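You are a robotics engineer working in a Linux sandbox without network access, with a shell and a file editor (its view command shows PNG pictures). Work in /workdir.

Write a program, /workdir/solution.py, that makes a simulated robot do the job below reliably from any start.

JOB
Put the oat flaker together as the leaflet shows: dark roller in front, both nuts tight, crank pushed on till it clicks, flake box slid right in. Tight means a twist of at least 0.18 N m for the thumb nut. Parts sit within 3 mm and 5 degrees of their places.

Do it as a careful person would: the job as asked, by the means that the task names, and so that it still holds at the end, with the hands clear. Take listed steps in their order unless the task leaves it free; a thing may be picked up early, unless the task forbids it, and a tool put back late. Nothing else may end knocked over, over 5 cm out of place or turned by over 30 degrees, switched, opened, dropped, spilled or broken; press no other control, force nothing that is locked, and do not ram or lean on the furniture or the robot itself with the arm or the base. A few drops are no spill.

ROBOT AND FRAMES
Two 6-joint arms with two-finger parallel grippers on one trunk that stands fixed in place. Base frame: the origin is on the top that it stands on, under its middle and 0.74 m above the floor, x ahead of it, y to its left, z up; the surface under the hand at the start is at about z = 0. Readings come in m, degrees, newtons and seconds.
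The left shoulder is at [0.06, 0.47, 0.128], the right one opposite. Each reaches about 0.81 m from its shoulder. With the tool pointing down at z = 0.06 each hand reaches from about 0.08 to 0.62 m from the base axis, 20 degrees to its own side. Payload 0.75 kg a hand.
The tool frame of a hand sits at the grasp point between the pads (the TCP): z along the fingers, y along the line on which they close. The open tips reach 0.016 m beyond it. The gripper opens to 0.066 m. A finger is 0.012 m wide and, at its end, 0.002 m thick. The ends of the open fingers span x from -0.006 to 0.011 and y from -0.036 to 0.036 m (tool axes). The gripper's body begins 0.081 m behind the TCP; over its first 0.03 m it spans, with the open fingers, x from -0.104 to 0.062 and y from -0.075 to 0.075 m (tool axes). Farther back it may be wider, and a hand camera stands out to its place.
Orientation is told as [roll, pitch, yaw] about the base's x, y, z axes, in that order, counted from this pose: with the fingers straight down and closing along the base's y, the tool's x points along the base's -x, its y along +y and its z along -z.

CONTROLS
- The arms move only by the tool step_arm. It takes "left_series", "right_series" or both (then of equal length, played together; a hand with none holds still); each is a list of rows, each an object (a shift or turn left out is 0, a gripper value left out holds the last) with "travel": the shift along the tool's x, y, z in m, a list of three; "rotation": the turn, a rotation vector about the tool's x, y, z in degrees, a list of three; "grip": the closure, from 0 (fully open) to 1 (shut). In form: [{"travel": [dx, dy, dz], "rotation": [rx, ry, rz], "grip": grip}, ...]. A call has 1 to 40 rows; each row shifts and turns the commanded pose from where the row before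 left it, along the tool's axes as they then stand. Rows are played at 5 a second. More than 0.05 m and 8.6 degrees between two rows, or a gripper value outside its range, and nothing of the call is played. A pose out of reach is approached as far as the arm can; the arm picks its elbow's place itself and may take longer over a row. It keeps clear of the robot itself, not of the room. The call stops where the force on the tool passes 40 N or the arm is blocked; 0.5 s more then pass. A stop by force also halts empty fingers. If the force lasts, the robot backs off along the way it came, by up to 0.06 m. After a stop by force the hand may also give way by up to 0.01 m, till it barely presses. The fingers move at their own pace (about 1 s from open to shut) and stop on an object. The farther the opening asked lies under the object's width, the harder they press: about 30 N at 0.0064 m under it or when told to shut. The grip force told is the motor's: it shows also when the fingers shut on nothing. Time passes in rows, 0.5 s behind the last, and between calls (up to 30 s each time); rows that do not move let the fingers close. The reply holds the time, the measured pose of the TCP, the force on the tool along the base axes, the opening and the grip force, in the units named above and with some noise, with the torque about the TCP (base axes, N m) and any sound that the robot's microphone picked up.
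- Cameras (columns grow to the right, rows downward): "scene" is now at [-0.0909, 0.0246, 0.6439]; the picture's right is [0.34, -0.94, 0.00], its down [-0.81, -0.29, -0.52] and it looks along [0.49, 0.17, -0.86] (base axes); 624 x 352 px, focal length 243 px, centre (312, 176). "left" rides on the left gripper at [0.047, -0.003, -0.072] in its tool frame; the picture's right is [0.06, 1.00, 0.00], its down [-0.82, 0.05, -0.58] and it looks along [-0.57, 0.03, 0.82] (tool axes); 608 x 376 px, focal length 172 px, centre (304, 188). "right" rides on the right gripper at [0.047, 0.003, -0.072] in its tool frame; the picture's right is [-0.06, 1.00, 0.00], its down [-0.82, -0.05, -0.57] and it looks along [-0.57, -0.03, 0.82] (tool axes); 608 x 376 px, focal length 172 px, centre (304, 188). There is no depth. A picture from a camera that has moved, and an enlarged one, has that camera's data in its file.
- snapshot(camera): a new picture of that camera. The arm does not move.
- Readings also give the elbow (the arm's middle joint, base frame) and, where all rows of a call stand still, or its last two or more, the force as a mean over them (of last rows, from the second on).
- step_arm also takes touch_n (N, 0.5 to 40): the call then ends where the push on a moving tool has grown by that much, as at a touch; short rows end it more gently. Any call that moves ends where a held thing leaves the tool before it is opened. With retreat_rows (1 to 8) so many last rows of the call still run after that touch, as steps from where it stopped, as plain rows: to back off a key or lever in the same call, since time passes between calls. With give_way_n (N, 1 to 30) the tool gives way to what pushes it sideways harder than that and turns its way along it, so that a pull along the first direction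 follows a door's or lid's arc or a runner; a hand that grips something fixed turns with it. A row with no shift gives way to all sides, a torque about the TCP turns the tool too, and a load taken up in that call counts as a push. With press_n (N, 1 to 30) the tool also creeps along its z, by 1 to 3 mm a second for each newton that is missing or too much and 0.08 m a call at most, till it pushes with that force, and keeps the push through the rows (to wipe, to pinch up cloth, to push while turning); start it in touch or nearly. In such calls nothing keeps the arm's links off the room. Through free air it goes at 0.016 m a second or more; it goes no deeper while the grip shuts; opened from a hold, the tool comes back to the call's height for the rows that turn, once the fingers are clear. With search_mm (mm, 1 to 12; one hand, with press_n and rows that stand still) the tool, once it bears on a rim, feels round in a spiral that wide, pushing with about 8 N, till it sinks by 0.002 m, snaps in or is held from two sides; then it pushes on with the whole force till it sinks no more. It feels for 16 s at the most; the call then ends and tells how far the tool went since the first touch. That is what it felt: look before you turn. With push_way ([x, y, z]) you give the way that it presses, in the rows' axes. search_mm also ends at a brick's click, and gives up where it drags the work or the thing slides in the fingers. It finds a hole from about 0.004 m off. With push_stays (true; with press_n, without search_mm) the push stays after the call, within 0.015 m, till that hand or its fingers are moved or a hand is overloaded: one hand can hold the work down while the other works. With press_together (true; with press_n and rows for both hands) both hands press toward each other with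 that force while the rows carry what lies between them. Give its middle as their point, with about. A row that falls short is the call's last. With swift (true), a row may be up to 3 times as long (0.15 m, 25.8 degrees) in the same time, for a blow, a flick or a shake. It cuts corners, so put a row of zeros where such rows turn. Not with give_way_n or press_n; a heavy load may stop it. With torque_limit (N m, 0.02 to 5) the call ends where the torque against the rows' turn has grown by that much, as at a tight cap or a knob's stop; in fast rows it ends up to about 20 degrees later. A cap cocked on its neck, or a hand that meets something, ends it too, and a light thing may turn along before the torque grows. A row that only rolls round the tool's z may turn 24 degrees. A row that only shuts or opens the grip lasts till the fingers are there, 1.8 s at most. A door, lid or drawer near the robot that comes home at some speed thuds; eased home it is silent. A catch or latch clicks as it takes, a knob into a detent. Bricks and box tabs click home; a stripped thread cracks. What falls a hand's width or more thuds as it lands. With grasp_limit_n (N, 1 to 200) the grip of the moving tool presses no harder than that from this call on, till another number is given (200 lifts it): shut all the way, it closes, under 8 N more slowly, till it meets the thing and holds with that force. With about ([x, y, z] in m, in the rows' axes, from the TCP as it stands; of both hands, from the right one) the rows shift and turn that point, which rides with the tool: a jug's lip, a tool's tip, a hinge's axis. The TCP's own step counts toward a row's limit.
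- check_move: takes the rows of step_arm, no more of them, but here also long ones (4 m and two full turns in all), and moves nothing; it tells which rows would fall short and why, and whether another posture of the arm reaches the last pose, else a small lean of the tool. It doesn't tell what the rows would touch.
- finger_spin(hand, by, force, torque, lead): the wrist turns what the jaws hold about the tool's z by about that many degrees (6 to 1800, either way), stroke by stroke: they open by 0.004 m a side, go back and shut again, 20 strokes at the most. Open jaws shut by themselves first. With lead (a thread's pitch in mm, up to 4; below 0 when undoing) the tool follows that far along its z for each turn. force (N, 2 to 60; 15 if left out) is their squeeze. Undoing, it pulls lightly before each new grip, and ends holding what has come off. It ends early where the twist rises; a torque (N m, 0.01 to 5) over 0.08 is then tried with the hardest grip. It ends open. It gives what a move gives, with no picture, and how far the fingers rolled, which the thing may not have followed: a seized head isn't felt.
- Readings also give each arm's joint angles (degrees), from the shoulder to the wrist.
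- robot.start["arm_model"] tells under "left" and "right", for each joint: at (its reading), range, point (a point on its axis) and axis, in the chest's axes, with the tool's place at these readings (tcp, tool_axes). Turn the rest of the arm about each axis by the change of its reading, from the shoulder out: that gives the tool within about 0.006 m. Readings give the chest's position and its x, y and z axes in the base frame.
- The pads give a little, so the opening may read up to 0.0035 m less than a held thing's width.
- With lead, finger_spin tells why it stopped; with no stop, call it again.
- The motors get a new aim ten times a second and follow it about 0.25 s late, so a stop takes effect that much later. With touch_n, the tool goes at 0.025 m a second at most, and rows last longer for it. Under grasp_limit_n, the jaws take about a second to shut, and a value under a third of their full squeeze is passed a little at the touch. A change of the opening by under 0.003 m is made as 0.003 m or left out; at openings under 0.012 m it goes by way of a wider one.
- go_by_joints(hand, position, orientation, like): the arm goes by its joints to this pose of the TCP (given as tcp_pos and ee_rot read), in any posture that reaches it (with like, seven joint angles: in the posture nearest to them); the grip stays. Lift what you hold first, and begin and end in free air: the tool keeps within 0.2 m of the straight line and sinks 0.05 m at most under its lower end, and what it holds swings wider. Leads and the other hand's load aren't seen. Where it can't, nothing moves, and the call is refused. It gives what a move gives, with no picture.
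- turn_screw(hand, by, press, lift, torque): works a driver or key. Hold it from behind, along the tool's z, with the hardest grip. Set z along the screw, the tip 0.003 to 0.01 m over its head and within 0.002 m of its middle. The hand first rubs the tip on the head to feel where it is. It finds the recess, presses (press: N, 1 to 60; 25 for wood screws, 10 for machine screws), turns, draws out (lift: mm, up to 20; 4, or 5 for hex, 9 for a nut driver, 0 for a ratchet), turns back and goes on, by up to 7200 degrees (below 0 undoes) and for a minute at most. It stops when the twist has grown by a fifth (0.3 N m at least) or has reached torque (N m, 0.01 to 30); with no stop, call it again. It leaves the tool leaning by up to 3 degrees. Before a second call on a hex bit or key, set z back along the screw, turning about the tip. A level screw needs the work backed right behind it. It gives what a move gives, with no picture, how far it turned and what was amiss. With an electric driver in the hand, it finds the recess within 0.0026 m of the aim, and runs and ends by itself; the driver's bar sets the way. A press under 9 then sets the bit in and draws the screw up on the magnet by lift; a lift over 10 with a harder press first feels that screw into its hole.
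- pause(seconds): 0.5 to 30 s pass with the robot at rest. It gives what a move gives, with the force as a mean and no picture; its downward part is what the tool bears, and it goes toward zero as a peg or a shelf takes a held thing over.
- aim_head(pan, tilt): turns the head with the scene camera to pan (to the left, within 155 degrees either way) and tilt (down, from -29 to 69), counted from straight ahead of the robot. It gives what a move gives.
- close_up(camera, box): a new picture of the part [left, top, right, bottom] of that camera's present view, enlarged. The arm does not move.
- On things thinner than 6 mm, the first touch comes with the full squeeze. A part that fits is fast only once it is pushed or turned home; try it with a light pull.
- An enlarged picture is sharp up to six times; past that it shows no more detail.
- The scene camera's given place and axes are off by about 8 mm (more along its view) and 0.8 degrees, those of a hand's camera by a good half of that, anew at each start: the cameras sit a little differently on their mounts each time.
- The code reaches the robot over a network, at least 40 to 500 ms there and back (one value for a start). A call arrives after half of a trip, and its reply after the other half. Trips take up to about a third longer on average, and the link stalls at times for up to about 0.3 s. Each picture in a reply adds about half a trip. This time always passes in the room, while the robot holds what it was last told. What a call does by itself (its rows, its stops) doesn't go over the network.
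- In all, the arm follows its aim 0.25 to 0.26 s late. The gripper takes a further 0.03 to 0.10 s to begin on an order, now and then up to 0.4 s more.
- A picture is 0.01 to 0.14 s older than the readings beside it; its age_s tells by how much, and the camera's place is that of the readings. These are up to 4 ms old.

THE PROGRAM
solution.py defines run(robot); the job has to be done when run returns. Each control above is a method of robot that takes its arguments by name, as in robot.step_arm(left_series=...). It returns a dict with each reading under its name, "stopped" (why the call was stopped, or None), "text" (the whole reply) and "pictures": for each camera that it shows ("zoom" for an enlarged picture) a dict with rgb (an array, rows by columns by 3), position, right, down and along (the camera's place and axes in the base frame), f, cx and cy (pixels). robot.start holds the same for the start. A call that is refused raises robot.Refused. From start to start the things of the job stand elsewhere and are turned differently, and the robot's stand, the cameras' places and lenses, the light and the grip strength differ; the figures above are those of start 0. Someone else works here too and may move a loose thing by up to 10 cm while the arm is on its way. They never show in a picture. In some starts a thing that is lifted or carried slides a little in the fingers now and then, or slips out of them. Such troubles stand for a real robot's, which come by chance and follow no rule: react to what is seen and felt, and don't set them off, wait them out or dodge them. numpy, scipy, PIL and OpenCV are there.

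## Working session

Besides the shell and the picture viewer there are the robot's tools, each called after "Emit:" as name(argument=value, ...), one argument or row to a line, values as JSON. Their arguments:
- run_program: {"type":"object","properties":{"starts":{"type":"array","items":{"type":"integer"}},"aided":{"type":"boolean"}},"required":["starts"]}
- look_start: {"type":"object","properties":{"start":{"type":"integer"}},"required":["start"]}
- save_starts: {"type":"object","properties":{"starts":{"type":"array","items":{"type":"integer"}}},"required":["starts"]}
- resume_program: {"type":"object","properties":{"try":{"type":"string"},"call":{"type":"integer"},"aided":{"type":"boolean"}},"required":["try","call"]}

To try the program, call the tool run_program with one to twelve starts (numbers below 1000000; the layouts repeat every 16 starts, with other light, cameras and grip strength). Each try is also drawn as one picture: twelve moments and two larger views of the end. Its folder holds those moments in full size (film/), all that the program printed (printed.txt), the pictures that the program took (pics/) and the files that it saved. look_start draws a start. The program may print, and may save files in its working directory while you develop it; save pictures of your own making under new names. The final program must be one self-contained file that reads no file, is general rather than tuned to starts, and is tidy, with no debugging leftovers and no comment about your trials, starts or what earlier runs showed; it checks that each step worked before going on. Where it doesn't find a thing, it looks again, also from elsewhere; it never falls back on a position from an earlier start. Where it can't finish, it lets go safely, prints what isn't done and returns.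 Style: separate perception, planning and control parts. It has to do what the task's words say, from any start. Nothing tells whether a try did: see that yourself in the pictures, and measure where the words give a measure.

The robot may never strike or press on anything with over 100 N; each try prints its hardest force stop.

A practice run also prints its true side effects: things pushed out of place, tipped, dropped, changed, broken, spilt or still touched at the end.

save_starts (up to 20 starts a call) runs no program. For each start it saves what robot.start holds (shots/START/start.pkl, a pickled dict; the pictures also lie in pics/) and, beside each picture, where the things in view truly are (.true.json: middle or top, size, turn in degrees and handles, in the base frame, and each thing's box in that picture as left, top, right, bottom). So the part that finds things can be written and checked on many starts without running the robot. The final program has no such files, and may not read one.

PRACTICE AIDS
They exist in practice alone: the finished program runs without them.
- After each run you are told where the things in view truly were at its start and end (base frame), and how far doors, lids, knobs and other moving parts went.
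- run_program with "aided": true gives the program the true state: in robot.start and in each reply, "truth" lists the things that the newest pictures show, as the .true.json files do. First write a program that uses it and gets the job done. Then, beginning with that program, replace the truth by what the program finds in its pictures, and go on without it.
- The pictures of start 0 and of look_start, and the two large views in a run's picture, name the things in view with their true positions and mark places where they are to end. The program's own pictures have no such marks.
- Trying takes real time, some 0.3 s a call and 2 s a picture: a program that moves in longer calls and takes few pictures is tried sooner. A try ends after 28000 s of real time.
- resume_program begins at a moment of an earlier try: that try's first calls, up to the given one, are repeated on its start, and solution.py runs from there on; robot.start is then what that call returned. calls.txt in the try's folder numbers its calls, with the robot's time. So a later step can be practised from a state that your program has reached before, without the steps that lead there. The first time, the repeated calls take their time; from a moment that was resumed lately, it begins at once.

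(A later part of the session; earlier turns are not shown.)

View /workdir/runs/049_start56/film.png

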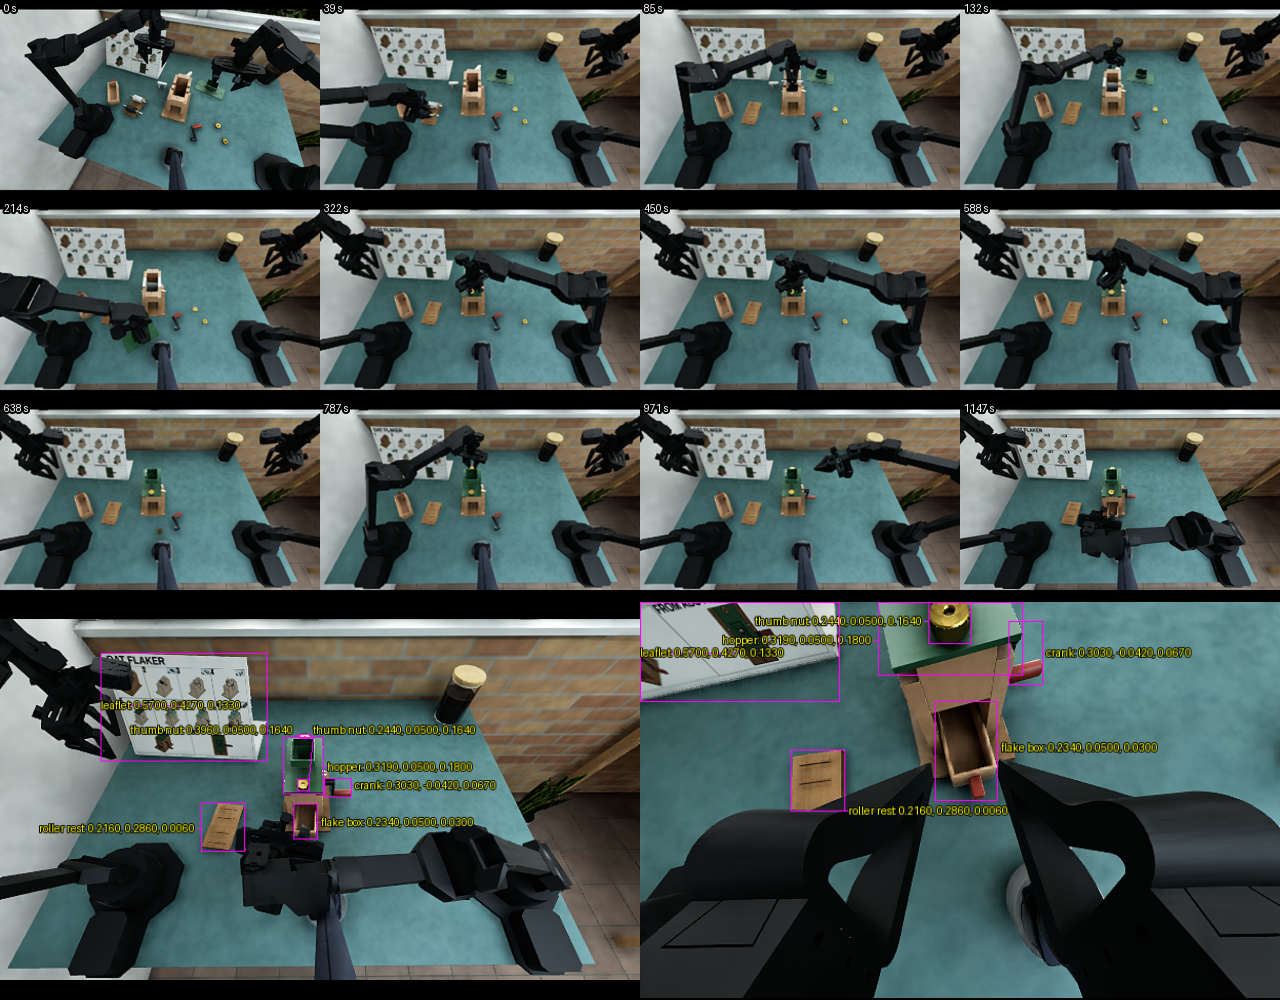

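```bash
cd /workdir && sed -n '/CHECKPOINT s8/,$p' runs/049_start56/log.txt | grep -vE "hold|spot|sight|File|\^\^" | cut -c1-260 | head -40; echo; sed -n '/CHECKPOINT s8/,$p' runs/049_start59/log.txt | grep -vE "hold|spot|sight" | cut -c1-260 | head -60
```

```text
536 989 CHECKPOINT s8 call 536
536 989 box fitting 40 0
537 989 PLAN flake box left 2.7 direct lean 32 tilt 0
538 1024    move right dq [ -27.91  -36.22  -20.91  -93.18   58.56 -112.91] err [-1.23 -0.92  0.38  0.75  0.19 -0.76] F [ 0.5  1.2 -1. ]
539 1028    move left dq [-17.34  24.26  22.96   9.09 -16.72 -98.63] err [ 0.02  1.18 -0.07  0.   -0.17  0.31] F [-0.2 -0.8  1.8]
541 1030    move left dq [-0.27  1.54  2.45 -0.07 -4.83 -1.57] err [-0.11  0.09 -0.19 -0.01  0.21  0.01] F [ 1.  -1.1  1.6]
543 1033    move left dq [-0.22  4.3   2.2   0.14 -6.4  -1.67] err [ 0.03  0.09  0.   -0.14  0.24 -0.19] F [-0.1  0.2  1. ]
544 1033   at grasp [  0.0   0.6  -0.3 | 0.11 -0.24  0.04]
545 1035   closed 57.3 of 58.0
546 1036    move left dq [-0.   -6.28 -3.25 -0.37  9.31  2.09] err [-0.04 -0.57  0.34 -0.19 -0.36  0.04] F [ 0.4  1.1 -4.2]
547 1036    way 6 tight 0.35
549 1054    move left dq [100.84  22.72 -28.82 -47.62 -16.89 270.85] err [-0.18  1.25  0.18 -0.62  0.14  0.44] F [-0.1 -0.6  1.9]
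551 1056    move left dq [-1.37 -1.16 -0.44  0.67 -0.72 -1.92] err [ 0.1  -0.14 -0.06 -0.29  0.17 -0.02] F [ 0.6 -2.9 -1.6]
552 1056   hover [  0.4  -0.3   2.3 |-0.03 -0.21 -0.17]
553 1060    move left dq [-0.05  0.21  0.02  0.19 -0.16  0.13] err [ 0.03 -0.12 -0.05  0.02  0.11 -0.3 ] F [-0.1 -3.7 -2. ]
554 1060   hover [  0.3  -0.2   1.2 | 0.04  0.03 -0.22]
555 1062    move left dq [ 0.05  0.19 -0.01 -0.04 -0.03  0.36] err [-0.02 -0.04 -0.06  0.09 -0.01  0.16] F [-1.1 -3.6 -1.2]
556 1062   hover [  0.2   0.2   0.2 |-0.20  0.11  0.17]
557 1065    move left dq [-3.32  0.01  0.11 -0.71 -1.67 -2.7 ] err [ 0.18  0.36  0.15  0.1   0.   -0.21] F [-1.   0.2  0.4]
558 1065   peck 0 [18.6  1.7 -3.8] aside [0. 0. 0.] [-1.    0.2   0.4   0.04 -0.01  0.03]
559 1068    move left dq [-2.81 -0.2  -0.38 -0.62 -1.31 -1.84] err [-0.    0.24 -0.2   0.3   0.39 -0.34] F [-0.2 -0.3 -2.5]
560 1068   in [ -0.6   1.3  -2.3 | 0.44  0.40 -0.01] [-0.2  -0.3  -2.5   0.07 -0.02  0.09]
561 1070    move left dq [ 0.12  2.33  1.54 -1.77 -3.26  3.24] err [-0.17 -0.2  -0.41  0.29  0.23 -0.44] F [-3.3  1.  10.2]
564 1074    move left dq [ 4.12 -0.11  0.6   0.66  1.49  3.15] err [-0.23  0.11 -0.4   0.33  0.14 -0.08] F [ 0.8 -4.6 -0.7]
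565 1076   regrip 57.3 [  0.6  -0.2   0.3 |-0.06  0.22  0.37] [ 0.6  -4.    0.7  -0.03 -0.03 -0.03]
566 1078    move left dq [-3.77  0.03  0.1  -1.06 -2.08 -2.95] err [ 0.88 -0.33  0.05 -0.01  0.11  0.22] F [-6.9  1.  13.7]
566 1078   stroke [ -6.3  -1.8   2.3 |-0.31 -0.06 -0.64] [-6.9   1.   13.7   0.17  0.05  0.35]
569 1082    move left dq [3.13 0.26 0.08 0.54 1.81 3.02] err [-0.14 -0.01  0.29  0.09 -0.59 -0.08] F [ 0.1 -0.2  2. ]
570 1083   regrip 57.3 [ -0.2   1.3  -2.4 | 0.29  0.10 -0.01] [ 0.6   0.6   3.7  -0.24 -0.02 -0.05]
571 1086    move left dq [-3.94 -0.08 -0.37 -0.8  -1.83 -3.02] err [ 0.17  0.01 -0.06 -0.06  0.4   0.26] F [-1.1  0.1 -2.8]
571 1086   stroke [ -0.7   0.5   0.6 | 0.12 -0.18  0.22] [-1.1   0.1  -2.8   0.13  0.07  0.18]
573 1088    move left dq [ 0.   -4.18 -3.12  2.19  5.84 -4.9 ] err [-0.13  0.15 -0.29  0.48  0.22 -0.71] F [-0.1 -0.8 -2.3]
574 1088 examine flake box [  3.4  -1.9   0.3 | 0.11  0.40 -0.81] 0.85 664 col 0.83
575 1099    move left dq [ -74.23  -44.5     6.12   37.28   36.41 -161.16] err [-1.76 -0.77  0.54  1.33 -0.33 -1.37] F [ 2.4 -2.5  1.4]
575 1099 PUSH right 5.2 59 mm
576 1103    !! step_arm stopped in row 21 (right hand): the force on the tool passed its limit at 49 N (the readings are from after the stop); the commanded pose is now the measured one
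576 1103    STOP stopped in row 21 (right hand): the force on the tool passed its limit at 49 N (the readings are from after the stop); the commanded pose is now the measured one
576 1103    move right dq [ 83.98  76.92 -51.01 -43.76  -6.79  -7.65] err [-19.19 -16.     9.66   5.76   3.57   3.54] F [-1.9 -1.3  7.7]
576 1103 TROUBLE Trouble('the right arm was stopped on its way')
577 1105    move right dq [ 0.15 -1.32 -7.28 -0.9   7.   -5.07] err [-0.21  0.03  0.82  0.31 -0.64  0.01] F [ 0.5  0.3 -3.1]

517 1043 CHECKPOINT s8 call 517
517 1043 box fitting 40 -1
518 1043 PLAN flake box left 7.4 (60 -152 0 -120°) lean 4 tilt 0
519 1086    move right dq [ -22.03  -30.14  -30.12  -92.17   59.71 -107.55] err [-0.89 -0.35  0.1   0.35  0.03 -0.91] F [ 0.7  0.3 -2.4]
520 1088    move left dq [ 13.84  31.13   8.46  -5.28 -34.64  66.1 ] err [ 0.01  1.16  0.12 -0.16  0.01 -0.03] F [0.9 0.8 1.9]
522 1091    move left dq [ 0.12  0.16  2.86 -0.04 -4.78  0.01] err [-0.05 -0.03 -0.03  0.11 -0.02 -0.16] F [ 0.3 -0.6  1.4]
524 1094    move left dq [ 0.04  3.68  1.94 -0.2  -5.16  0.14] err [-0.01 -0.05 -0.    0.05  0.01  0.12] F [0.  0.  2.1]
525 1094   at grasp [ -0.0  -0.1  -0.0 |-0.12 -0.27 -0.19]
526 1096   closed 57.1 of 58.0
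527 1098    move left dq [ 0.   -4.53 -3.87 -0.04  8.4   0.09] err [-0.13 -0.36  0.3  -0.03 -0.19 -0.03] F [-0.3 -0.2 -3.6]
529 1106    move left dq [ 62.22  38.61 -59.46   2.38  12.67 136.58] err [ 0.24  1.14 -0.27 -0.9   0.24  0.38] F [-0.3  3.4 -0.7]
531 1108    move left dq [-0.32  0.42  4.96  0.96 -6.32 -0.86] err [-0.23 -0.15 -0.09 -0.04  0.24 -0.23] F [0.1 1.4 9.5]
531 1108   put down [  2.4   0.3  -1.2 |-0.01 -0.04 -0.02] [ 0.1   1.4   9.5   0.4   0.19 -0.05]
533 1111    move left dq [ 0.   -2.09 -6.76 -0.09  8.84  0.44] err [-0.01  0.07  0.42 -0.23 -0.21 -0.09] F [-0.4 -0.1 -2.1]
534 1111 PLAN flake box right 3.3 direct lean 32 tilt 0
535 1124    move left dq [ -72.96  -68.97   52.18    1.44   20.44 -199.92] err [-2.94 -0.47  0.41  2.09 -0.23 -2.29] F [ 2.7 -1.2  1.4]
536 1131    move right dq [  67.66   56.01  -24.21    8.49   -2.14 -102.73] err [-0.    1.15 -0.5  -0.79  0.13  0.11] F [0.  1.5 2.1]
538 1134    move right dq [-0.09  0.89  2.41  0.59 -4.05 -0.79] err [-0.13 -0.09  0.24  0.04 -0.12  0.11] F [0.  0.9 1.5]
540 1137    move right dq [ 0.22  2.59  1.58 -0.19 -4.29 -0.76] err [-0.03  0.05 -0.01  0.05 -0.25 -0.11] F [0.5 0.7 1.5]
541 1137   at grasp [ -0.6  -0.3   0.3 | 0.01 -0.15 -0.03]
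542 1139   closed 57.1 of 58.0
543 1140    move right dq [ 0.   -3.61 -3.03  0.14  6.54  1.14] err [0.01 0.44 0.06 0.01 0.16 0.03] F [ 0.3 -0.3 -2.9]
546 1153    move right dq [ 14.16   8.87 -13.84 -39.9  -13.58 277.41] err [ 0.06  0.23 -0.43  0.06  0.29 -0.36] F [-0.6  8.4 -1. ]
548 1156    move right dq [-0.95 -2.67  4.78 -0.93 -4.11 -1.96] err [-0.01 -0.11  0.37  0.02 -0.24  0.3 ] F [-0.7  7.  -1.8]
549 1156   hover [ -0.1  -1.2  -0.2 |-0.15 -0.26 -0.32]
550 1158    move right dq [-2.42 -4.62  7.99 -1.81 -7.65 -5.75] err [ 0.02  0.1  -0.22  0.11  0.35 -0.17] F [-0.7  6.2 -1.7]
551 1158   peck 0 [19.3 -1.3  0.3] aside [0. 0. 0.] [-0.7   6.2  -1.7  -0.11 -0.03 -0.09]
552 1161    move right dq [-2.9  -2.29  4.1  -1.33 -4.94 -4.88] err [ 0.09 -0.23  0.22 -0.09 -0.16  0.27] F [ 0.3  6.8 -1.5]
553 1161   in [ -0.7   0.4   0.8 | 0.48 -0.00  0.08] [ 0.3   6.8  -1.5  -0.11  0.02 -0.08]
554 1164    move right dq [-0.08  2.43  1.17 -0.68 -2.57  1.9 ] err [ 0.   -0.39  0.05 -0.09  0.08  0.01] F [-1.   0.8  2.4]
557 1167    move right dq [ 3.42  0.01 -0.1   0.54  1.59  2.86] err [ 0.09 -0.    0.07  0.01  0.2   0.42] F [ 0.  -4.2 -0.5]
558 1169   regrip 57.1 [ -1.0  -0.8  -0.3 |-0.00  0.05 -0.47] [ 0.9  -4.1   0.1   0.11 -0.01  0.06]
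559 1172    move right dq [-3.58 -1.77  3.11 -1.46 -4.69 -4.71] err [ 0.14 -0.08 -0.52  0.22  0.64  0.01] F [-0.9  4.4 -0.4]
559 1172   stroke [ -1.1   0.8   3.0 | 0.09  0.02 -0.31] [-0.9   4.4  -0.4  -0.16  0.05 -0.21]
562 1175    move right dq [3.38 0.09 0.44 0.66 1.48 2.72] err [-0.1  -0.23 -0.02  0.   -0.15 -0.17] F [1.  0.7 1. ]
563 1176   regrip 57.1 [  0.2  -0.6   1.4 | 0.19 -0.05 -0.04] [ 0.9  -1.3   3.3   0.27 -0.09  0.06]
564 1179    move right dq [-3.54  0.34 -0.31 -0.43 -1.72 -2.95] err [ 0.3  -0.38  0.29 -0.25 -0.04  0.39] F [-1.7 -4.5  2.1]
564 1179   stroke [ -1.8  -0.1   2.1 | 0.32 -0.21  0.10] [-1.7  -4.5   2.1  -0.21  0.09 -0.19]
566 1181    move right dq [ 0.   -3.55 -3.32  1.57  5.64 -4.23] err [ 0.04 -0.08  0.25  0.2   0.1   0.11] F [ 0.6 -1.1 -2.9]
567 1181 examine flake box [ -2.2   1.4   0.1 |-0.02  0.01  0.57] 0.86 675 col 0.87
568 1201    move right dq [ -74.73  -53.15   19.27   35.23   33.02 -156.7 ] err [-2.22 -0.31 -0.07  1.79 -0.21 -2.03] F [2.6 1.5 2.7]
568 1201 PUSH left 5.6 13 mm
569 1208    move left dq [ 82.45  51.74 -12.76 -39.42 -40.14 152.53] err [-0.08  1.12  0.77 -0.31 -0.3   0.19] F [-0.3 -0.4  1.5]
571 1211    move left dq [-0.97  2.1   0.73 -0.97 -3.99  1.83] err [ 0.08 -0.   -0.07  0.1   0.16  0.4 ] F [-1.3 -1.2  1. ]
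573 1214    move left dq [-3.15  0.03 -0.1  -0.18 -1.62 -3.2 ] err [ 0.05 -0.02  0.11  0.04 -0.1  -0.31] F [-0.5  2.4  1. ]
573 1214   pushed home [ -1.4  -0.2   0.4 |-0.17 -0.04  0.35] [-0.5   2.4   1.    0.05  0.    0.08]
574 1216    move left dq [ 2.28 -3.26 -1.66  1.66  5.28 -0.77] err [-0.15 -0.04  0.02  0.45  0.07 -0.79] F [ 0.6 -0.6 -2.8]
575 1216 examine flake box [  2.8  -2.8   0.5 | 0.17  0.27 -2.21] 0.84 469 col 0.72
576 1228    move left dq [ -77.56  -51.17   12.18   36.77   41.16 -147.8 ] err [-2.49 -0.39  0.29  1.77 -0.12 -2.01] F [ 2.8 -0.9  1.4]
576 1228 PUSH right 1.3 20 mm
577 1234    !! step_arm stopped in row 21 (right hand): the force on the tool passed its limit at 57 N (the readings are from after the stop); the commanded pose is now the measured one
577 1234    STOP stopped in row 21 (right hand): the force on the tool passed its limit at 57 N (the readings are from after the stop); the commanded pose is now the measured one
577 1234    move right dq [ 82.86  57.87 -18.78 -44.77 -30.6  170.65] err [-12.54 -11.77  -2.38   5.65  14.99 -28.93] F [-4.  -5.8  8.4]
577 1234 TROUBLE Trouble('the right arm was stopped on its way')
578 1236    move right dq [  0.2    1.52 -11.64  -0.23   8.29  -5.81] err [-0.23  0.08  0.72  0.52 -1.32  0.26] F [-0.4 -5.9 -1.7]
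579 1237    move right dq [  0.2    3.65 -15.03  -1.18   9.29  -6.68] err [-0.02 -0.17  0.3   0.09 -0.28 -0.09] F [ 0.2 -7.1 -2.7]
580 1248    move right dq [ -68.24  -50.87   46.88   38.13   -0.16 -127.36] err [-1.84 -0.72  0.23  1.65 -0.52 -1.28] F [2.9 1.3 2.1]
580 1248 PUSH left 1.5 20 mm
581 1253    !! step_arm stopped in row 21 (left hand): the force on the tool passed its limit at 48 N (the readings are from after the stop); the commanded pose is now the measured one
581 1253    STOP stopped in row 21 (left hand): the force on the tool passed its limit at 48 N (the readings are from after the stop); the commanded pose is now the measured one
```

```bash
cd /workdir && cat src/50_kinematics.py src/55_paths.py src/70_arm.py
```

```text
# ======================================================================================
# Planning: the arm's kinematics
# ======================================================================================

DOWN = np.diag([-1.0, 1.0, -1.0])


def tool_pose(reading, side):
    axes = Rotation.from_euler("xyz", reading[side + "_ee_rot"], degrees=True).as_matrix() @ DOWN
    return pose(reading[side + "_tcp_pos"], axes)


def pointing_down(place, yaw):
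    return pose(place, turn(Z * yaw * DEG) @ DOWN)


def together(*postures):
    """Whether the postures are all of one kind, so that no joint has to swing round between them."""
    return all(q is not None for q in postures) and np.ptp(postures, axis=0).max() < 100 * DEG


class Linkage:
    """Waist, shoulder, elbow and a three-axis wrist, as the robot's arm model describes them."""

    def __init__(self, start, side):
        model = start["arm_model"][side]
        points = np.array(model["point"])
        self.shoulder = points[1] + np.round(start["chest position"], 3)
        self.sense = np.sign(model["axis"][0][2])
        self.upper, self.fore = norm(points[3] - points[1]), norm(points[5] - points[3])
        self.hand = norm(np.array(model["tcp"]) - points[5])
        out = turn(Z * self.sense * model["at"][0] * DEG) @ X
        self.crook = np.arctan2((points[3] - points[1]) @ out, points[3, 2] - points[1, 2]) - model["at"][1] * DEG
        self.limits = np.delete(model["range"], 2, axis=0) * DEG

    def frames(self, q):
        """The frames after each joint, then the tool's."""
        axes = (Z * self.sense, Y, Y, Z * self.sense, Y, Z * self.sense)
        upper = self.upper * np.array([np.sin(self.crook), 0, np.cos(self.crook)])
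        links = (self.shoulder, 0 * Z, upper, self.fore * Z, 0 * Z, 0 * Z)
        frames, T = [], np.eye(4)
        for link, rotation in zip(links, turn(np.array(axes) * np.asarray(q)[:, None])):
            T = T @ pose(link, rotation)
            frames.append(T)
        return frames + [T @ pose(self.hand * Z)]

    def forward(self, q):
        return self.frames(q)[-1]

    def jacobian(self, q):
        frames = self.frames(q)
        axes = [T[:3, :3] @ axis for T, axis in zip(frames, (Z * self.sense, Y, Y, Z * self.sense, Y, Z * self.sense))]
        return np.array([np.r_[np.cross(a, frames[-1][:3, 3] - T[:3, 3]), a] for a, T in zip(axes, frames)]).T

    def inverse(self, T):
        """Joint angles with the elbow up, or None out of reach."""
        wrist = T[:3, 3] - self.hand * T[:3, 2] - self.shoulder
        bend = (wrist @ wrist - self.upper ** 2 - self.fore ** 2) / (2 * self.upper * self.fore)
        if abs(bend) > 1:
            return None
        bend, waist = np.arccos(bend), np.arctan2(wrist[1], wrist[0])
        lean = np.arctan2(np.hypot(*wrist[:2]), wrist[2]) - np.arctan2(
            self.fore * np.sin(bend), self.upper + self.fore * np.cos(bend))
        rest = (turn(Z * waist) @ turn(Y * (lean + bend))).T @ T[:3, :3]
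        roll, spin_ = np.arctan2(rest[1, 2], rest[0, 2]), np.arctan2(rest[2, 1], -rest[2, 0])
        return np.array([waist * self.sense, lean - self.crook, bend + self.crook, roll * self.sense,
                         np.arccos(np.clip(rest[2, 2], -1, 1)), spin_ * self.sense])

    def slack(self, q):
        """By how many degrees the posture keeps off the joints' ends, a straight elbow, a straight wrist, and a wrist
        that is drawn in over the waist."""
        ends = np.minimum(q - self.limits[:, 0], self.limits[:, 1] - q)
        out = self.upper * np.sin(q[1] + self.crook) + self.fore * np.sin(q[1] + q[2])
        return min(ends.min(), (q[2] - self.crook - 20 * DEG) / 3, q[4] - 20 * DEG, (out - 0.09) / 0.2) / DEG


class Gauge:
    """Where a hand truly is at given joint angles, as learnt from its camera by a Kalman filter.

    The state holds offsets of the joints, of the tool and of the arm's foot, and a remainder that only holds near
    the present posture."""

    LOCAL = spread(1.0, 0.25)

    def __init__(self, linkage):
        self.linkage = linkage
        sizes = np.r_[np.full(6, 2 * DEG), spread(1, 0.4), np.array([10, 10, 4]) * MM, DEG, self.LOCAL]
        self.covariance = np.diag(sizes ** 2)
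        self._set(np.zeros(len(sizes)))

    def _set(self, state):
        self.state = state
        self.offsets, tool, foot, self.local = np.split(state, [6, 12, 16])
        self.tool_offset, self.foot = nudge(np.eye(4), tool), pose(foot[:3], turn(Z * foot[3]))

    def tool(self, q):
        return nudge(self.foot @ self.linkage.forward(q + self.offsets) @ self.tool_offset, self.local)

    def joints(self, T):
        q = self.linkage.inverse(inv(self.foot) @ nudge(T, -self.local) @ inv(self.tool_offset))
        return None if q is None else q - self.offsets

    def _rate(self, q):
        T = self.tool(q)
        foot = carry(np.zeros(3), T[:3, 3])[:, [0, 1, 2, 5]]
        return np.c_[self.linkage.jacobian(q + self.offsets), turned(T), foot, np.eye(6)]

    def doubt(self, q, point):
        """The covariance of the hand's pose, as a twist about the point."""
        rate = carry(self.tool(q)[:3, 3], point) @ self._rate(q)
        return rate @ self.covariance @ rate.T

    def learn(self, q, point, twist, covariance):
        """Take in that the hand was seen to be off by the twist about the point."""
        rate = carry(self.tool(q)[:3, 3], point) @ self._rate(q)
        noise = covariance + np.diag(spread(0.15, 0.04) ** 2)
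        gain = self.covariance @ rate.T @ np.linalg.inv(rate @ self.covariance @ rate.T + noise)
        self.covariance = (np.eye(len(gain)) - gain @ rate) @ self.covariance
        self._set(self.state + gain @ twist)

    def forget(self, travel):
        """The remainder fades as the joints move by travel."""
        kept = 0.985 * np.exp(-norm(travel) / (60 * DEG))
        scale = np.r_[np.ones(16), np.full(6, kept)]
        self.covariance = self.covariance * np.outer(scale, scale)
        self.covariance[16:, 16:] += np.diag(self.LOCAL ** 2) * (1 - kept ** 2)
        self._set(self.state * scale)


# ======================================================================================
# Planning: room for the hand, and ways through the air
# ======================================================================================

FAR = 0.05


def separation(first, first_pose, second, second_pose):
    """The distance between two shapes, up to FAR; below 0 where they overlap."""
    relative = inv(first_pose) @ second_pose
    least = FAR
    for solid, other, T in ((first, second, relative), (second, first, inv(relative))):
        points = apply(T, other.skin)
        near = np.all((points > solid.corners.min(0) - least) & (points < solid.corners.max(0) + least), axis=1)
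        if near.any():
            least = min(least, solid.distance(points[near]).min())
    return least


def room(movers, obstacles):
    """The least distance between any of the movers and any of the obstacles; both are (shape, pose) pairs."""
    least = FAR
    for (first, a), (second, b) in itertools.product(movers, obstacles):
        if norm(apply(a, first.middle) - apply(b, second.middle)) < first.radius + second.radius + least:
            least = min(least, separation(first, a, second, b))
    return least


def lowest(movers):
    return min(apply(T, shape.corners)[:, 2].min() for shape, T in movers)


def hand_at(tool, opening):
    return make_hand(2 * round(opening / 2)), tool


def arm_room(gauge, q, obstacles):
    """The least distance from the forearm and the wrist to the obstacles and the table."""
    frames = gauge.linkage.frames(q + gauge.offsets)
    points = apply(gauge.foot, np.linspace(frames[2][:3, 3], frames[4][:3, 3], 9))
    distances = [shape.distance(apply(inv(T), points)).min() for shape, T in obstacles]
    return min(distances + [points[:, 2].min()]) - 0.042


def between(linkage, postures, shift_step, turn_step):
    """Postures along straight lines in joint space, no farther apart than the steps; the first is left out."""
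    dense = []
    for start, end in zip(postures, postures[1:]):
        tools = [linkage.forward(start + part * (end - start)) for part in np.linspace(0, 1, 5)]
        moves = [gap(a, b) for a, b in zip(tools, tools[1:])]
        count = 4 * max(max(norm(move[:3]) / shift_step, norm(move[3:]) / turn_step) for move in moves)
        dense += list(np.linspace(start, end, int(count) + 2)[1:])
    return dense


class Router:
    """Finds a way for one arm, with the given opening and load, past the obstacles."""

    MARGIN = 0.018

    def __init__(self, gauge, opening, load, obstacles):
        self.gauge, self.opening, self.load, self.obstacles = gauge, opening, load, obstacles

    def movers(self, q):
        tool = self.gauge.tool(q)
        return [hand_at(tool, self.opening)] + [(shape, tool @ hold) for shape, hold in self.load]

    def room(self, q):
        movers = self.movers(q)
        return min(room(movers, self.obstacles), lowest(movers), arm_room(self.gauge, q, self.obstacles))

    def raised(self, q, height):
        """The posture lifted till the hand and its load are above height."""
        rise = height - lowest(self.movers(q))
        if rise <= 0:
            return q
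        tool, linkage = self.gauge.tool(q), self.gauge.linkage
        out = (tool[:3, 3] - linkage.shoulder) * [1, 1, 0]
        straight, outwards = (self.gauge.joints(pose(rise * way) @ tool) for way in (Z, Z + 0.4 * unit(out)))
        leaning = [q - np.eye(6)[1] * part * rise / norm(out) for part in (1, 0.6, 0.3)]
        usable = (lifted for lifted in (straight, leaning[0], outwards, *leaning[1:])
                  if together(q, lifted) and linkage.slack(lifted) > min(0, linkage.slack(q) - 0.1))
        return next(usable, q)

    def candidates(self, start, goal):
        yield [start, goal]
        ends = [(self.raised(start, height), self.raised(goal, height)) for height in (0.08, 0.13, 0.2, 0.24, 0.29)]
        for a, b in ends:
            yield [start, a, b, goal]
        chance = np.random.default_rng(0)
        for _ in range(150):
            a, b = (ends[chance.integers(len(ends))][end] for end in (0, 1))
            top = ends[chance.integers(2, len(ends))]
            parts = chance.uniform(0, 1, (1, 6)) if chance.integers(2) else np.array([[0.0], [1.0]])
            vias = top[0] + parts * (top[1] - top[0]) + chance.normal(0, [7, 7, 9, 0, 0, 0], (len(parts), 6)) * DEG
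            if all(self.gauge.linkage.slack(via) > 0 and self.room(via) > self.MARGIN for via in vias):
                yield [start, a, *vias, b, goal]

    def way(self, start, goal):
        """Postures from start to goal, and how tight the way is, from 0 to 1.

        Close to either end it is enough not to come nearer to things than there."""
        ends = [(self.gauge.tool(q)[:3, 3], self.room(q) - 3 * MM) for q in (start, goal)]
        best, best_lack = None, np.inf
        for tried, postures in enumerate(self.candidates(start, goal)):
            lack = 0
            for q in between(self.gauge.linkage, postures, 0.016, 8 * DEG):
                place = self.gauge.tool(q)[:3, 3]
                wanted = min([self.MARGIN] + [had + 0.08 * norm(place - end) for end, had in ends])
                lack = max(lack, (wanted - self.room(q)) / max(wanted - 5 * MM, 8 * MM))
                if lack >= best_lack:
                    break
            if lack < best_lack:
                best, best_lack = postures, lack
            if best_lack <= 0.007 * max(0, tried - 6):
                break
        if best_lack > 1:
            raise Trouble("there is no free way for the arm")
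        return best, best_lack


# ======================================================================================
# Control: one arm with its gripper and camera
# ======================================================================================

PLAY = np.array([0.12, 1.1, 0.3, 0.2, 0.2, 0.22]) * DEG
RUN_UP = np.array([0.5, -1.0, -1.2, -1.3, 1.2, 1.2]) * DEG
STIFFNESS = np.array([105, 250, 250, 40, 100, 19])
EASING = (0.75, 0.5, 0.3, 0.15, 0.05)


class Arm:
    """Moves by joint angles. Friction lets each joint trail its aim by up to PLAY, so the aim leads by that much."""

    def __init__(self, robot, side):
        self.robot, self.side = robot, side
        self.linkage = Linkage(robot.start, side)
        self.gauge = Gauge(self.linkage)
        picture = robot.start["pictures"][side]
        self.nominal = inv(tool_pose(robot.start, side)) @ Picture(picture).camera
        self.mount, _ = find_mount(picture, self.nominal, robot.start[side + "_width"] / MM)
        self.tint, self.calibrated = Picture(picture).tint, False
        self.held, self.hold, self.taken = None, None, None
        outward = np.sign(self.linkage.shoulder[1])
        self.parking = self.linkage.inverse(pointing_down([0.27, 0.42 * outward, 0.29], -70 * outward))
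        self.q, self.clicked, self.asked, self.way_out = None, False, FULL_OPENING, Z
        self._read(robot.start)
        self.aim = self.q.copy()

    def _read(self, reply):
        side = self.side
        self._stands_at(tool_pose(reply, side), np.delete(reply[side + "_joint angles"], 2) * DEG)
        self.opening = reply[side + "_width"] / MM
        self.wrench = np.r_[reply[side + "_contact_force"], reply[side + "_wrist_torque"]]
        self.text = reply["text"]
        self.clicked |= any(line.startswith("heard") and ("snap" in line or "click" in line) for line in self.text.split("\n"))

    def _stands_at(self, T, otherwise):
        q = self.linkage.inverse(T)
        q = q if together(q, otherwise) else otherwise
        if self.q is not None:
            self.gauge.forget(q - self.q)
        self.q = q

    def tool(self):
        return self.gauge.tool(self.q)

    def load(self):
        """The held thing as a list of (shape, pose in the tool's frame)."""
        return [(self.held.shape, self.hold)] if self.held else []

    def posture(self, T):
        q = self.gauge.joints(T)
        if q is None or self.linkage.slack(q) < -4:
            raise Trouble(f"the {self.side} hand does not reach that far")
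        return q

    def near(self, T):
        """The posture for a pose close to the present one."""
        q = self.posture(T)
        if not together(q, self.q):
            raise Trouble(f"the {self.side} wrist is at the end of its turn")
        return q

    def picture(self, box=None):
        """A picture from the hand's camera, or of a part of its view, with the camera's pose as the gauge has it."""
        if box is None:
            data = self.robot.snapshot(camera=self.side)["pictures"][self.side]
        else:
            data = self.robot.close_up(camera=self.side, box=box)["pictures"]["zoom"]
        picture = Picture(data, tint=None if box is None and self.held is None else self.tint)
        self._stands_at(picture.camera @ inv(self.nominal), self.q)
        picture.camera, self.tint = self.tool() @ self.mount, picture.tint
        return picture

    def send(self, aims, openings=(), **options):
        """Take the aim through the postures and the fingers through the openings, one row each.

        Gives the reason for a stop, or None."""
        rows, last, width = [], self.linkage.forward(self.aim), self.opening
        for q, opening in itertools.zip_longest(aims, openings):
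            T = self.linkage.forward(q)
            step, last = inv(last) @ T, T
            rows.append({"travel": step[:3, 3].round(7).tolist(), "rotation": (rotvec(step) / DEG).round(5).tolist()})
            if opening is not None:
                rows[-1]["grip"], self.asked = float(np.clip(1 - opening / FULL_OPENING, 0, 1)), opening
        for first in range(0, len(rows), 40):
            reply = self.robot.step_arm(**{self.side + "_series": rows[first:first + 40]}, **options)
            self._read(reply)
            stop = reply["stopped"] or ("out of reach" if "out of reach" in self.text else None)
            if stop:
                say("   STOP", stop)  # dev
                self.aim = self.q.copy()
                self._check_load(width, "left the tool" in stop)
                return stop
        self.aim = np.array(aims[-1])
        self._check_load(width)
        return None

    def _check_load(self, width, told=False):
        if self.held and (told or self.opening < min(width - 4, 0.6 * width)):
            thing, self.held = self.held, None
            thing.lose(self.tool()[:3, 3])
            raise Mishap(f"the {thing.name} slipped out of the fingers")

    def follow(self, postures, step=0.035, opening=None, free=True, **options):
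        """Go through the postures to the last. In free air, where the joints end tells how far the aim is ahead."""
        start = self.q
        path = between(self.linkage, [start] + list(postures), step, 7.5 * DEG * min(1, step / 0.02))
        lead, way, aims = self.aim - start, np.zeros(6), []
        for last, q in zip([start] + path, path):
            moves = np.abs(q - last) > 1e-4
            way = np.where(moves, np.sign(q - last), way)
            lead = np.where(moves, way * PLAY, lead)
            aims.append(q + lead)
        stop = self.send(between(self.linkage, [self.aim] + aims, 0.048, 8.3 * DEG) + aims[-1:], [opening], **options)
        if free and not stop:
            trust = np.clip(0.6 + norm(path[-1] - start) / (60 * DEG), 0, 1)
            self.aim = self.aim + trust * np.abs(way) * (self.q + way * PLAY - self.aim)
        say("   move", self.side, "dq", np.round((path[-1] - start) / DEG, 2), "err", np.round((self.q - path[-1]) / DEG, 2), "F", self.wrench[:3], level=2)  # dev
        return stop

    def line(self, start, end):
        """Postures that take the tool straight from one pose to the other."""
        twist = gap(start, end)
        count = int(norm(twist[:3]) / 0.02) + 1
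        return [self.near(nudge(start, twist * (i + 1) / count)) for i in range(count)]

    def straight(self, T, step=0.02, **options):
        return self.follow(self.line(self.tool(), T), step, **options)

    def glide(self, start, end, **options):
        """Go to the pose start and ease from there into end.

        Joints stick and then jump on short moves, so each is given a run-up that it is done with halfway."""
        first, last = self.near(start), self.near(end)
        way = np.where(np.abs(first - last) > 0.1 * DEG, np.sign(first - last), np.sign(RUN_UP))
        extra = way * np.maximum(np.abs(RUN_UP) - np.abs(first - last), 0)
        path = [self.near(nudge(end, gap(end, start) * part)) + extra * max(0, 2 * part - 1) for part in EASING]
        return self.follow([first + extra] + path + [last], 0.012, **options)

    def withdraw(self, mm, way=None):
        """Draw back along the way, or else off a grasp, by up to mm: as far as the arm reaches."""
        for part in (1, 0.75, 0.5, 0.25):
            goal = backed(self.tool(), part * mm) if way is None else pose(way * part * mm * MM) @ self.tool()
            q = self.gauge.joints(goal)
            if together(q, self.q) and self.linkage.slack(q) > min(-2, self.linkage.slack(self.q)):
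                self.straight(goal)
                break

    def error(self, T, point):
        """The twist about the point from the tool's pose to T."""
        local = pose(apply(inv(T), point))
        return gap(self.tool() @ local, T @ local)

    def grip(self, opening, **options):
        """Set the fingers to the opening; 0 shuts them on whatever is between them."""
        self.send([self.aim], [opening], **options)

    def rest_at(self, T):
        """Aim right at the pose that the tool has come to, lest the joints creep on after their lead."""
        self.send([self.near(T)])

    def press(self, way, force):
        """Creep along the way till the push reaches the force. A touch then tells the aim where the arm stands."""
        series, along = self.side + "_series", self.tool()[:3, :3].T @ way
        self._read(self.robot.step_arm(**{series: [{}] * 20}, press_n=force, push_way=along.tolist(), give_way_n=2))
        say("   pressed", self.wrench)  # dev
        self._read(self.robot.step_arm(**{series: [{"travel": (2 * MM * along).tolist()}] * 6}, touch_n=1))
        say("   touched", self.wrench)  # dev
        self.aim = self.q.copy()

    def pushing(self, q, point, force):
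        """The aim at which the arm, held up in the posture q, pushes on the point with the force."""
        rate = carry(self.gauge.tool(q)[:3, 3], point) @ self.linkage.jacobian(q)
        give = rate[:3].T @ force / STIFFNESS
        return q + give + np.clip(2 * give, -PLAY, PLAY)

    def rolled(self, q, degrees):
        """The posture with the last joint turned on about the tool's z."""
        return q + np.eye(6)[5] * self.linkage.sense * degrees * DEG

    def twist(self):
        """The torque with which the last joint turns the tool on about its z."""
        return -self.wrench[3:] @ self.tool()[:3, 2]

    def release(self, opening):
        self.held, self.way_out = None, Z
        self.grip(opening)
```

```bash
cd /workdir && ls runs/049_start59 | grep -v "^k" ; sed -n '575,583p' runs/049_start59/calls.txt | cut -c1-600; echo; sed -n '574,582p' runs/049_start56/calls.txt | cut -c1-600; grep -n "STAND" src/*.py; cat st.py
```

```text
calls.txt
film
film.png
log.txt
pics
printed.txt
s0.state
s1.state
s2.state
s20.state
s21.state
s3.state
s4.state
s45.state
s5.state
s6.state
s7.state
s8.state
s9.state
solution.py
575 1215.9 s snapshot
576 1228.5 s step_arm
577 1234.0 s step_arm
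578 1235.5 s step_arm
579 1237.2 s step_arm
580 1247.5 s step_arm
581 1252.6 s step_arm
582 1254.2 s step_arm
583 1255.7 s step_arm

574 1088.3 s snapshot
575 1098.6 s step_arm
576 1103.4 s step_arm
577 1104.8 s step_arm
578 1106.2 s step_arm
579 1113.1 s step_arm
580 1114.5 s step_arm
581 1116.0 s step_arm
582 1117.2 s step_arm
src/20_shapes.py:250:REST, LEAFLET, STAND, KEEP_OUT = make_rest(), make_leaflet(), make_stand(), make_stand(9)
src/80_bench.py:21:        return [(STAND, pose(np.mean(feet, axis=0)))] + [(t.shape, t.pose) for t in things if t.pose is not None]
src/80_bench.py:25:        screens = [(shape, T, 5 * MM if shape is STAND else 0.5 * MM) for shape, T in self.obstacles(*without)]
# load a saved state offline
from dev import *
import time
def say(*a,**k): print(*a)
def where(T): return '(%.0f %.0f %.0f %.0f°)'%(*(T[:3,3]/MM),heading(T))
def lean(T): return round(np.degrees(np.arccos(min(1,-T[2,2]))))
class R:
    Refused=KeyError
    def __init__(s,st): s.start=st
def load(run,k):
    st=pickle.load(open(glob.glob('runs/%s*/s%s.state'%(run,k))[0],'rb')); job=Job(R(st['start'])); job.__dict__.update(st['job'])
    for n,d in st['things'].items(): job.things[n].__dict__.update(d)
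    for a,(d,x,P,h) in zip(job.arms,st['arms']): a.__dict__.update(d); a.gauge._set(x); a.gauge.covariance=P; a.held=h and job.things[h]
    return job
```

```bash
cd /workdir && cat src/20_shapes.py | sed -n '95,251p'; sed -n '/CHECKPOINT s8/,$p' runs/049_start59/log.txt | grep -vE "hold|spot|sight" | cut -c1-260 | tail -n +60 | head -50
```

```text
        for index, (a, b, first, second, stuff) in enumerate(edges + list(rims)):
            count = max(1, round(norm(b - a) / (spacing * MM)))
            for part in (np.arange(count) + 0.5) / count:
                rows.append(np.r_[a + part * (b - a), unit(b - a), first, second,
                                  self.stuffs.index(stuff), index >= len(edges)])
        rows = np.array(rows)
        self.skin = thinned(np.vstack([self.corners, rows[:, :3]]), 5 * MM)
        rows = rows[(rows[:, 13] > 0) | self._stands_out(rows[:, :3], rows[:, 3:6], rows[:, 6:9], rows[:, 9:12])]
        self.points, self.tangents, self.first, self.second = np.split(rows[:, :12], 4, axis=1)
        self.stuff = rows[:, 12].astype(int)
        self.sharp = np.sum(self.first * self.second, axis=1) < np.cos(30 * DEG)

    def _stands_out(self, points, tangents, first, second):
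        """Edges that no other piece covers or carries on."""
        covered = np.zeros(len(points), bool)
        for own, other in ((first, second), (second, first)):
            along = unit(np.cross(tangents, own))
            along *= -np.sign(np.sum(along * other, axis=1))[:, None]
            probe = points + 0.3 * MM * along + 0.1 * MM * own
            for piece in self.pieces:
                covered |= piece.holds(probe)
        return ~covered

    def meets(self, eye, rays, margin):
        """Per piece, at what multiple of each ray from eye it begins."""
        return np.array([piece.meets(eye, rays, margin) for piece in self.pieces])

    def hides(self, eye, points, margin):
        return self.meets(eye, points - eye, margin).min(0) < 1

    def distance(self, points):
        """How far the points lie outside the shape, at the least; below 0 inside."""
        return np.min([(points @ piece.normals.T - piece.offsets).max(1) for piece in self.pieces], axis=0)


PLATE_TOP, SLOT_FLOOR, WALL_TOP, BLOCK_TOP, STUD_TOP = 6, 93.2, 140, 152, 168
SLOT_X, WALL_Y, STUD_X = 18.5, 39, 76
AXLE_Z, SHAFT_END, LID, NUT_SEAT, CRANK_SEAT = SLOT_FLOOR + 4.5, 73, 4, 157.7, 56
MOUTH, CHANNEL = -90, 152
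HUB_BACK = -28 * MM * Y
BOX_SEAT = shift(MOUTH + CHANNEL, 0, PLATE_TOP)


def make_body():
    """Origin on the table between the slots; x to the back, the crank's side is -y."""
    pieces = [block((-125, 90), (-70, 70), (0, PLATE_TOP), "wood")]
    for side in ((31, 47), (-47, -31)):
        outlines = [oblong((-90, 90), (PLATE_TOP, SLOT_FLOOR)),
                    [(-13, SLOT_FLOOR), (13, SLOT_FLOOR), (13, WALL_TOP - 6), (10.1, WALL_TOP),
                     (-10.1, WALL_TOP), (-13, WALL_TOP - 6)]]
        for end in (1, -1):
            outlines.append([(24 * end, SLOT_FLOOR), (90 * end, SLOT_FLOOR), (90 * end, WALL_TOP),
                             (26.9 * end, WALL_TOP), (24 * end, WALL_TOP - 6)])
        pieces += [prism(outline, 1, side, "wood") for outline in outlines]
    pieces += [block((-90, -62), (-31, 31), (100, BLOCK_TOP), "wood"),
               block((62, 90), (-31, 31), (PLATE_TOP, BLOCK_TOP), "wood")]
    pieces += [rod(2, (x, 0), 3, (BLOCK_TOP, STUD_TOP), "steel") for x in (-STUD_X, STUD_X)]
    return Shape(pieces, spacing=2.0)


def make_roller(stuff, drives):
    """Origin in the middle of the drum, the shaft along y; the crank's end is -y."""
    pieces = [rod(1, (0, 0), 18, (-29, 29), stuff), rod(1, (0, 0), 4.5, (-SHAFT_END if drives else -56, 56), "steel")]
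    return Shape(pieces + ([rod(1, (0, 0), 8.3, (-55.8, -50), "brass")] if drives else []))


def make_keeper():
    """Origin between the feet, the bar along x."""
    pieces = [block((-30, 30), (-8, 8), (37, 48), "white")]
    for x in (-SLOT_X, SLOT_X):
        leg = [(x - 5, 37), (x - 5, 3.5), (x - 3.8, 0), (x + 3.8, 0), (x + 5, 3.5), (x + 5, 37)]
        pieces.append(prism(leg, 1, (-8, 8), "white"))
    return Shape(pieces)


def make_hopper():
    """Origin under the middle of the lid, the holes along x."""
    mouth = oblong((-36, 36), (-28, 28))
    pieces = [block((-90, 90), (-47, 47), (0, LID), "green"), prism(mouth, 2, (30, 56), "green"),
              prism(oblong((-14, 14), (-14, 14)), 2, (LID, 30), "green", mouth)]
    holes = [edge for x in (-STUD_X, STUD_X) for edge in rim(2, (x, 0), 3.45, LID, 1, "green")]
    return Shape(pieces, holes + opening((-33, 33), (-25, 25), 56, "green"), spacing=1.5)


def make_nut():
    """Origin in the middle of the lower face."""
    chamfer = prism(circle((0, 0), 13), 2, (13.1, 14), "brass", circle((0, 0), 12.1))
    return Shape([rod(2, (0, 0), 13, (4.9, 13.1), "brass"), chamfer, rod(2, (0, 0), 6.8, (0, 4.9), "brass")],
                 rim(2, (0, 0), 4.1, 14, 1, "brass") + rim(2, (0, 0), 13, 13.1, 1, "brass"))


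def make_crank():
    """Origin in the mouth of the socket, which faces +y; the arm runs along x."""
    return Shape([rod(1, (0, 0), 9.8, (-28, 0), "black"), block((0, 68.5), (-27.5, -22.5), (-6.7, 6.7), "black"),
                  rod(1, (62, 0), 10.1, (-77.5, -27.5), "red")])


def make_box():
    """Origin under the middle of the tray's nose; the knob is at -x."""
    return Shape([block((-150, 0), (-29, 29), (0, 43.5), "wood"), block((-178, -150), (-8, 8), (16, 35), "red")],
                 opening((-145.2, -4.8), (-24.2, 24.2), 43.5, "wood"), spacing=1.5)


def make_rest():
    """The board that the rollers lie on; origin under its middle."""
    return Shape([block((-70, 70), (-40, 40), (0, 12), "wood")], spacing=2.0)


def make_leaflet():
    """Origin in the middle of the lower edge; the sheet leans back along x."""
    sheet = prism([(0, 1), (150, 265), (153, 264), (3, 1)], 1, (-210, 210), "white")
    return Shape([sheet, block((3, 193), (-210, 210), (0, 1), "white")], spacing=5.0)


def make_stand(grow=0):
    """The robot's own camera mast, with its foot grown by so much, and the feet of its arms."""
    pieces = [rod(2, (0, 0), 52 + grow, (0, 25 + grow), "black"), rod(2, (0, 0), 38 + grow, (25, 70 + grow), "black"),
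              prism(circle((0, 0), 28), 2, (70, 500), "black", circle((-80, 0), 28))]
    for y in (470, -470):
        pieces += [rod(2, (60, y), 108, (0, 20), "black"), rod(2, (60, y), 70, (20, 160), "black")]
    return Shape(pieces, spacing=30.0)


FINGER_TIP, PAD_X, FULL_OPENING = 15.5, 3.5, 66


def finger(opening, side, back):
    """The tapering part of a finger in the tool's frame, from back to the tip."""
    tip, slope = np.array([-0.8, 9.0, 0.15, 1.75]), np.array([-0.347, 0.211, 0.093, 0.412])
    ends = [oblong(v[:2], side * (opening / 2 + v[2:])) for v in (tip + slope * (FINGER_TIP - back), tip)]
    return prism(ends[0], 2, (back, FINGER_TIP), "black", ends[1])


def make_fingertips(opening):
    """The straight front parts of the fingers; only their outline shows in a picture."""
    shape = Shape([finger(opening, side, -25) for side in (1, -1)])
    shape.sharp[:] = False
    return shape


@functools.lru_cache(maxsize=None)
def make_hand(opening, whole=True):
    """The fingers in the tool's frame; whole adds the rail, the cameras and the motor."""
    pieces = []
    for side in (1, -1):
        pieces += [finger(opening, side, -48),
                   block((-23, 25), side * (opening / 2 + np.array([6, 31])), (-81, -45), "black")]
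    if whole:
        pieces += [block((-24, 24), (-75, 75), (-111, -81), "black"), block((24, 62), (-13, 13), (-100, -64), "black"),
                   block((-113, -56), (-24, 24), (-140, -94), "black"), block((-60, 32), (-35, 35), (-180, -111), "black")]
    return Shape(pieces, spacing=5.0)


BODY, KEEPER, HOPPER, NUT, CRANK, BOX = make_body(), make_keeper(), make_hopper(), make_nut(), make_crank(), make_box()
DARK_ROLLER, PALE_ROLLER = make_roller("black", True), make_roller("white", False)
REST, LEAFLET, STAND, KEEP_OUT = make_rest(), make_leaflet(), make_stand(), make_stand(9)
HOUSING = np.array([corner for corner in make_hand(FULL_OPENING).corners if corner[2] < -0.05])
581 1253    STOP stopped in row 21 (left hand): the force on the tool passed its limit at 48 N (the readings are from after the stop); the commanded pose is now the measured one
581 1253    move left dq [ 83.62  56.11 -15.86 -48.11 -32.7  165.74] err [-12.34 -11.06  -3.4    6.56  14.51 -28.02] F [ 0.1 -1.6 -0.9]
581 1253 TROUBLE Trouble('the left arm was stopped on its way')
582 1254    move left dq [  0.28   1.01 -10.91   0.13   8.2   -5.56] err [-0.15  0.24  0.31  0.39 -0.67  0.1 ] F [ 0.6  4.7 -1.5]
583 1256    move left dq [  0.27   3.04 -14.02  -0.78   9.08  -6.23] err [ 0.07 -0.12  0.4  -0.01 -0.15  0.27] F [ 0.1  5.3 -2.8]
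583 1256 PUSH left 1.5 20 mm
584 1264    move left dq [ 11.88   6.88  27.61  -6.29 -30.97  39.44] err [-0.04  0.02 -0.26 -0.17  0.33 -0.09] F [ 0.4 -1.2  2.9]
586 1267    move left dq [-1.21  2.93  1.75 -1.01 -4.28  2.26] err [ 0.06  0.14 -0.19 -0.27  0.    0.38] F [-0.4 -0.5  0.3]
588 1269    move left dq [-3.75  0.44 -0.77 -0.44 -1.43 -2.41] err [-0.08 -0.09  0.47 -0.31 -0.71 -0.17] F [-1.2  2.6  1.1]
588 1269   pushed home [ -2.6   0.1   1.4 |-0.00 -0.01  0.64] [-1.2   2.6   1.1   0.05  0.01  0.11]
589 1271    move left dq [ 2.57 -3.24 -1.51  2.09  5.14 -1.68] err [-0.19  0.07  0.04  0.21 -0.16 -0.55] F [-0.1  0.9 -2. ]
590 1271 examine flake box [  5.2  -3.2  -0.0 | 0.10  0.11 -1.42] 0.70 366 col 0.82
590 1271 PUSH left 2.8 15 mm
591 1275    move left dq [  3.03   2.12   2.09 -10.71   2.16   8.4 ] err [-0.08 -0.05 -0.21  0.04  0.06  0.05] F [-0.6 -0.4  1.2]
593 1278    move left dq [-1.33  3.07  1.17 -1.62 -3.39  2.57] err [ 0.15  0.12  0.09 -0.26  0.15  0.43] F [-0.1 -0.6  1.7]
595 1280    move left dq [-3.24  1.22 -2.54  0.05  0.03 -1.65] err [ 0.49  0.07  0.2   0.27 -0.21 -0.21] F [-3.7  4.6  0.8]
595 1280   pushed [  2.7   0.4   2.3 |-0.34 -0.33  0.61] [-3.7   4.6   0.8  -0.03  0.05 -0.01]
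596 1282   pushed home [  2.5   0.3   1.6 |-0.23 -0.35  0.37] [-10.1    1.8   -0.6   -0.01   0.08   0.1 ]
597 1283    move left dq [ 2.52 -4.28  0.8   1.29  2.83 -2.27] err [-0.18 -0.15  0.11  0.14 -0.52 -0.33] F [ 0.5 -1.6 -2.3]
598 1283 examine flake box [ -2.9  -0.0   0.4 |-0.10  1.08 -0.27] 0.72 265 col 0.82
598 1283 PUSH left 2.8 5 mm
599 1287    move left dq [ 0.24  0.11 -1.32  1.46  1.47 -0.23] err [-0.02  0.08 -0.04  0.15  0.27 -0.09] F [-0.2  4.6  0.8]
601 1290    move left dq [-1.26  2.89  1.13 -1.74 -3.6   2.83] err [ 0.15  0.17  0.04 -0.55  0.06  0.7 ] F [-0.7 -0.8  2.1]
603 1292    move left dq [-1.72  0.92 -0.78 -1.   -0.38 -0.52] err [ 0.37 -0.04 -0.1   0.82 -0.07 -0.63] F [-3.   3.5  1.2]
603 1292   pushed [  2.7   0.6   1.1 |-0.30 -0.71  0.37] [-3.    3.5   1.2   0.04  0.    0.15]
604 1293   pushed home [  2.5   1.0   0.9 | 0.07 -0.64  0.23] [-9.5  -2.8  -0.2   0.02  0.17  0.16]
605 1295    move left dq [ 2.26 -4.19 -0.23  2.4   3.68 -2.94] err [-0.13 -0.23  0.16  0.45 -0.07 -0.62] F [ 0.7  0.3 -1.8]
606 1295 examine flake box [  4.2  -1.1   0.0 |-0.08  0.12  0.11] 0.72 257 col 0.78
606 1295 CHECKPOINT s9 call 606
607 1302    move left dq [ -79.23  -58.24   15.3    55.52   32.03 -167.78] err [-2.61 -0.64  0.62  1.9  -0.4  -2.2 ] F [ 2.9 -0.2  1.7]
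```

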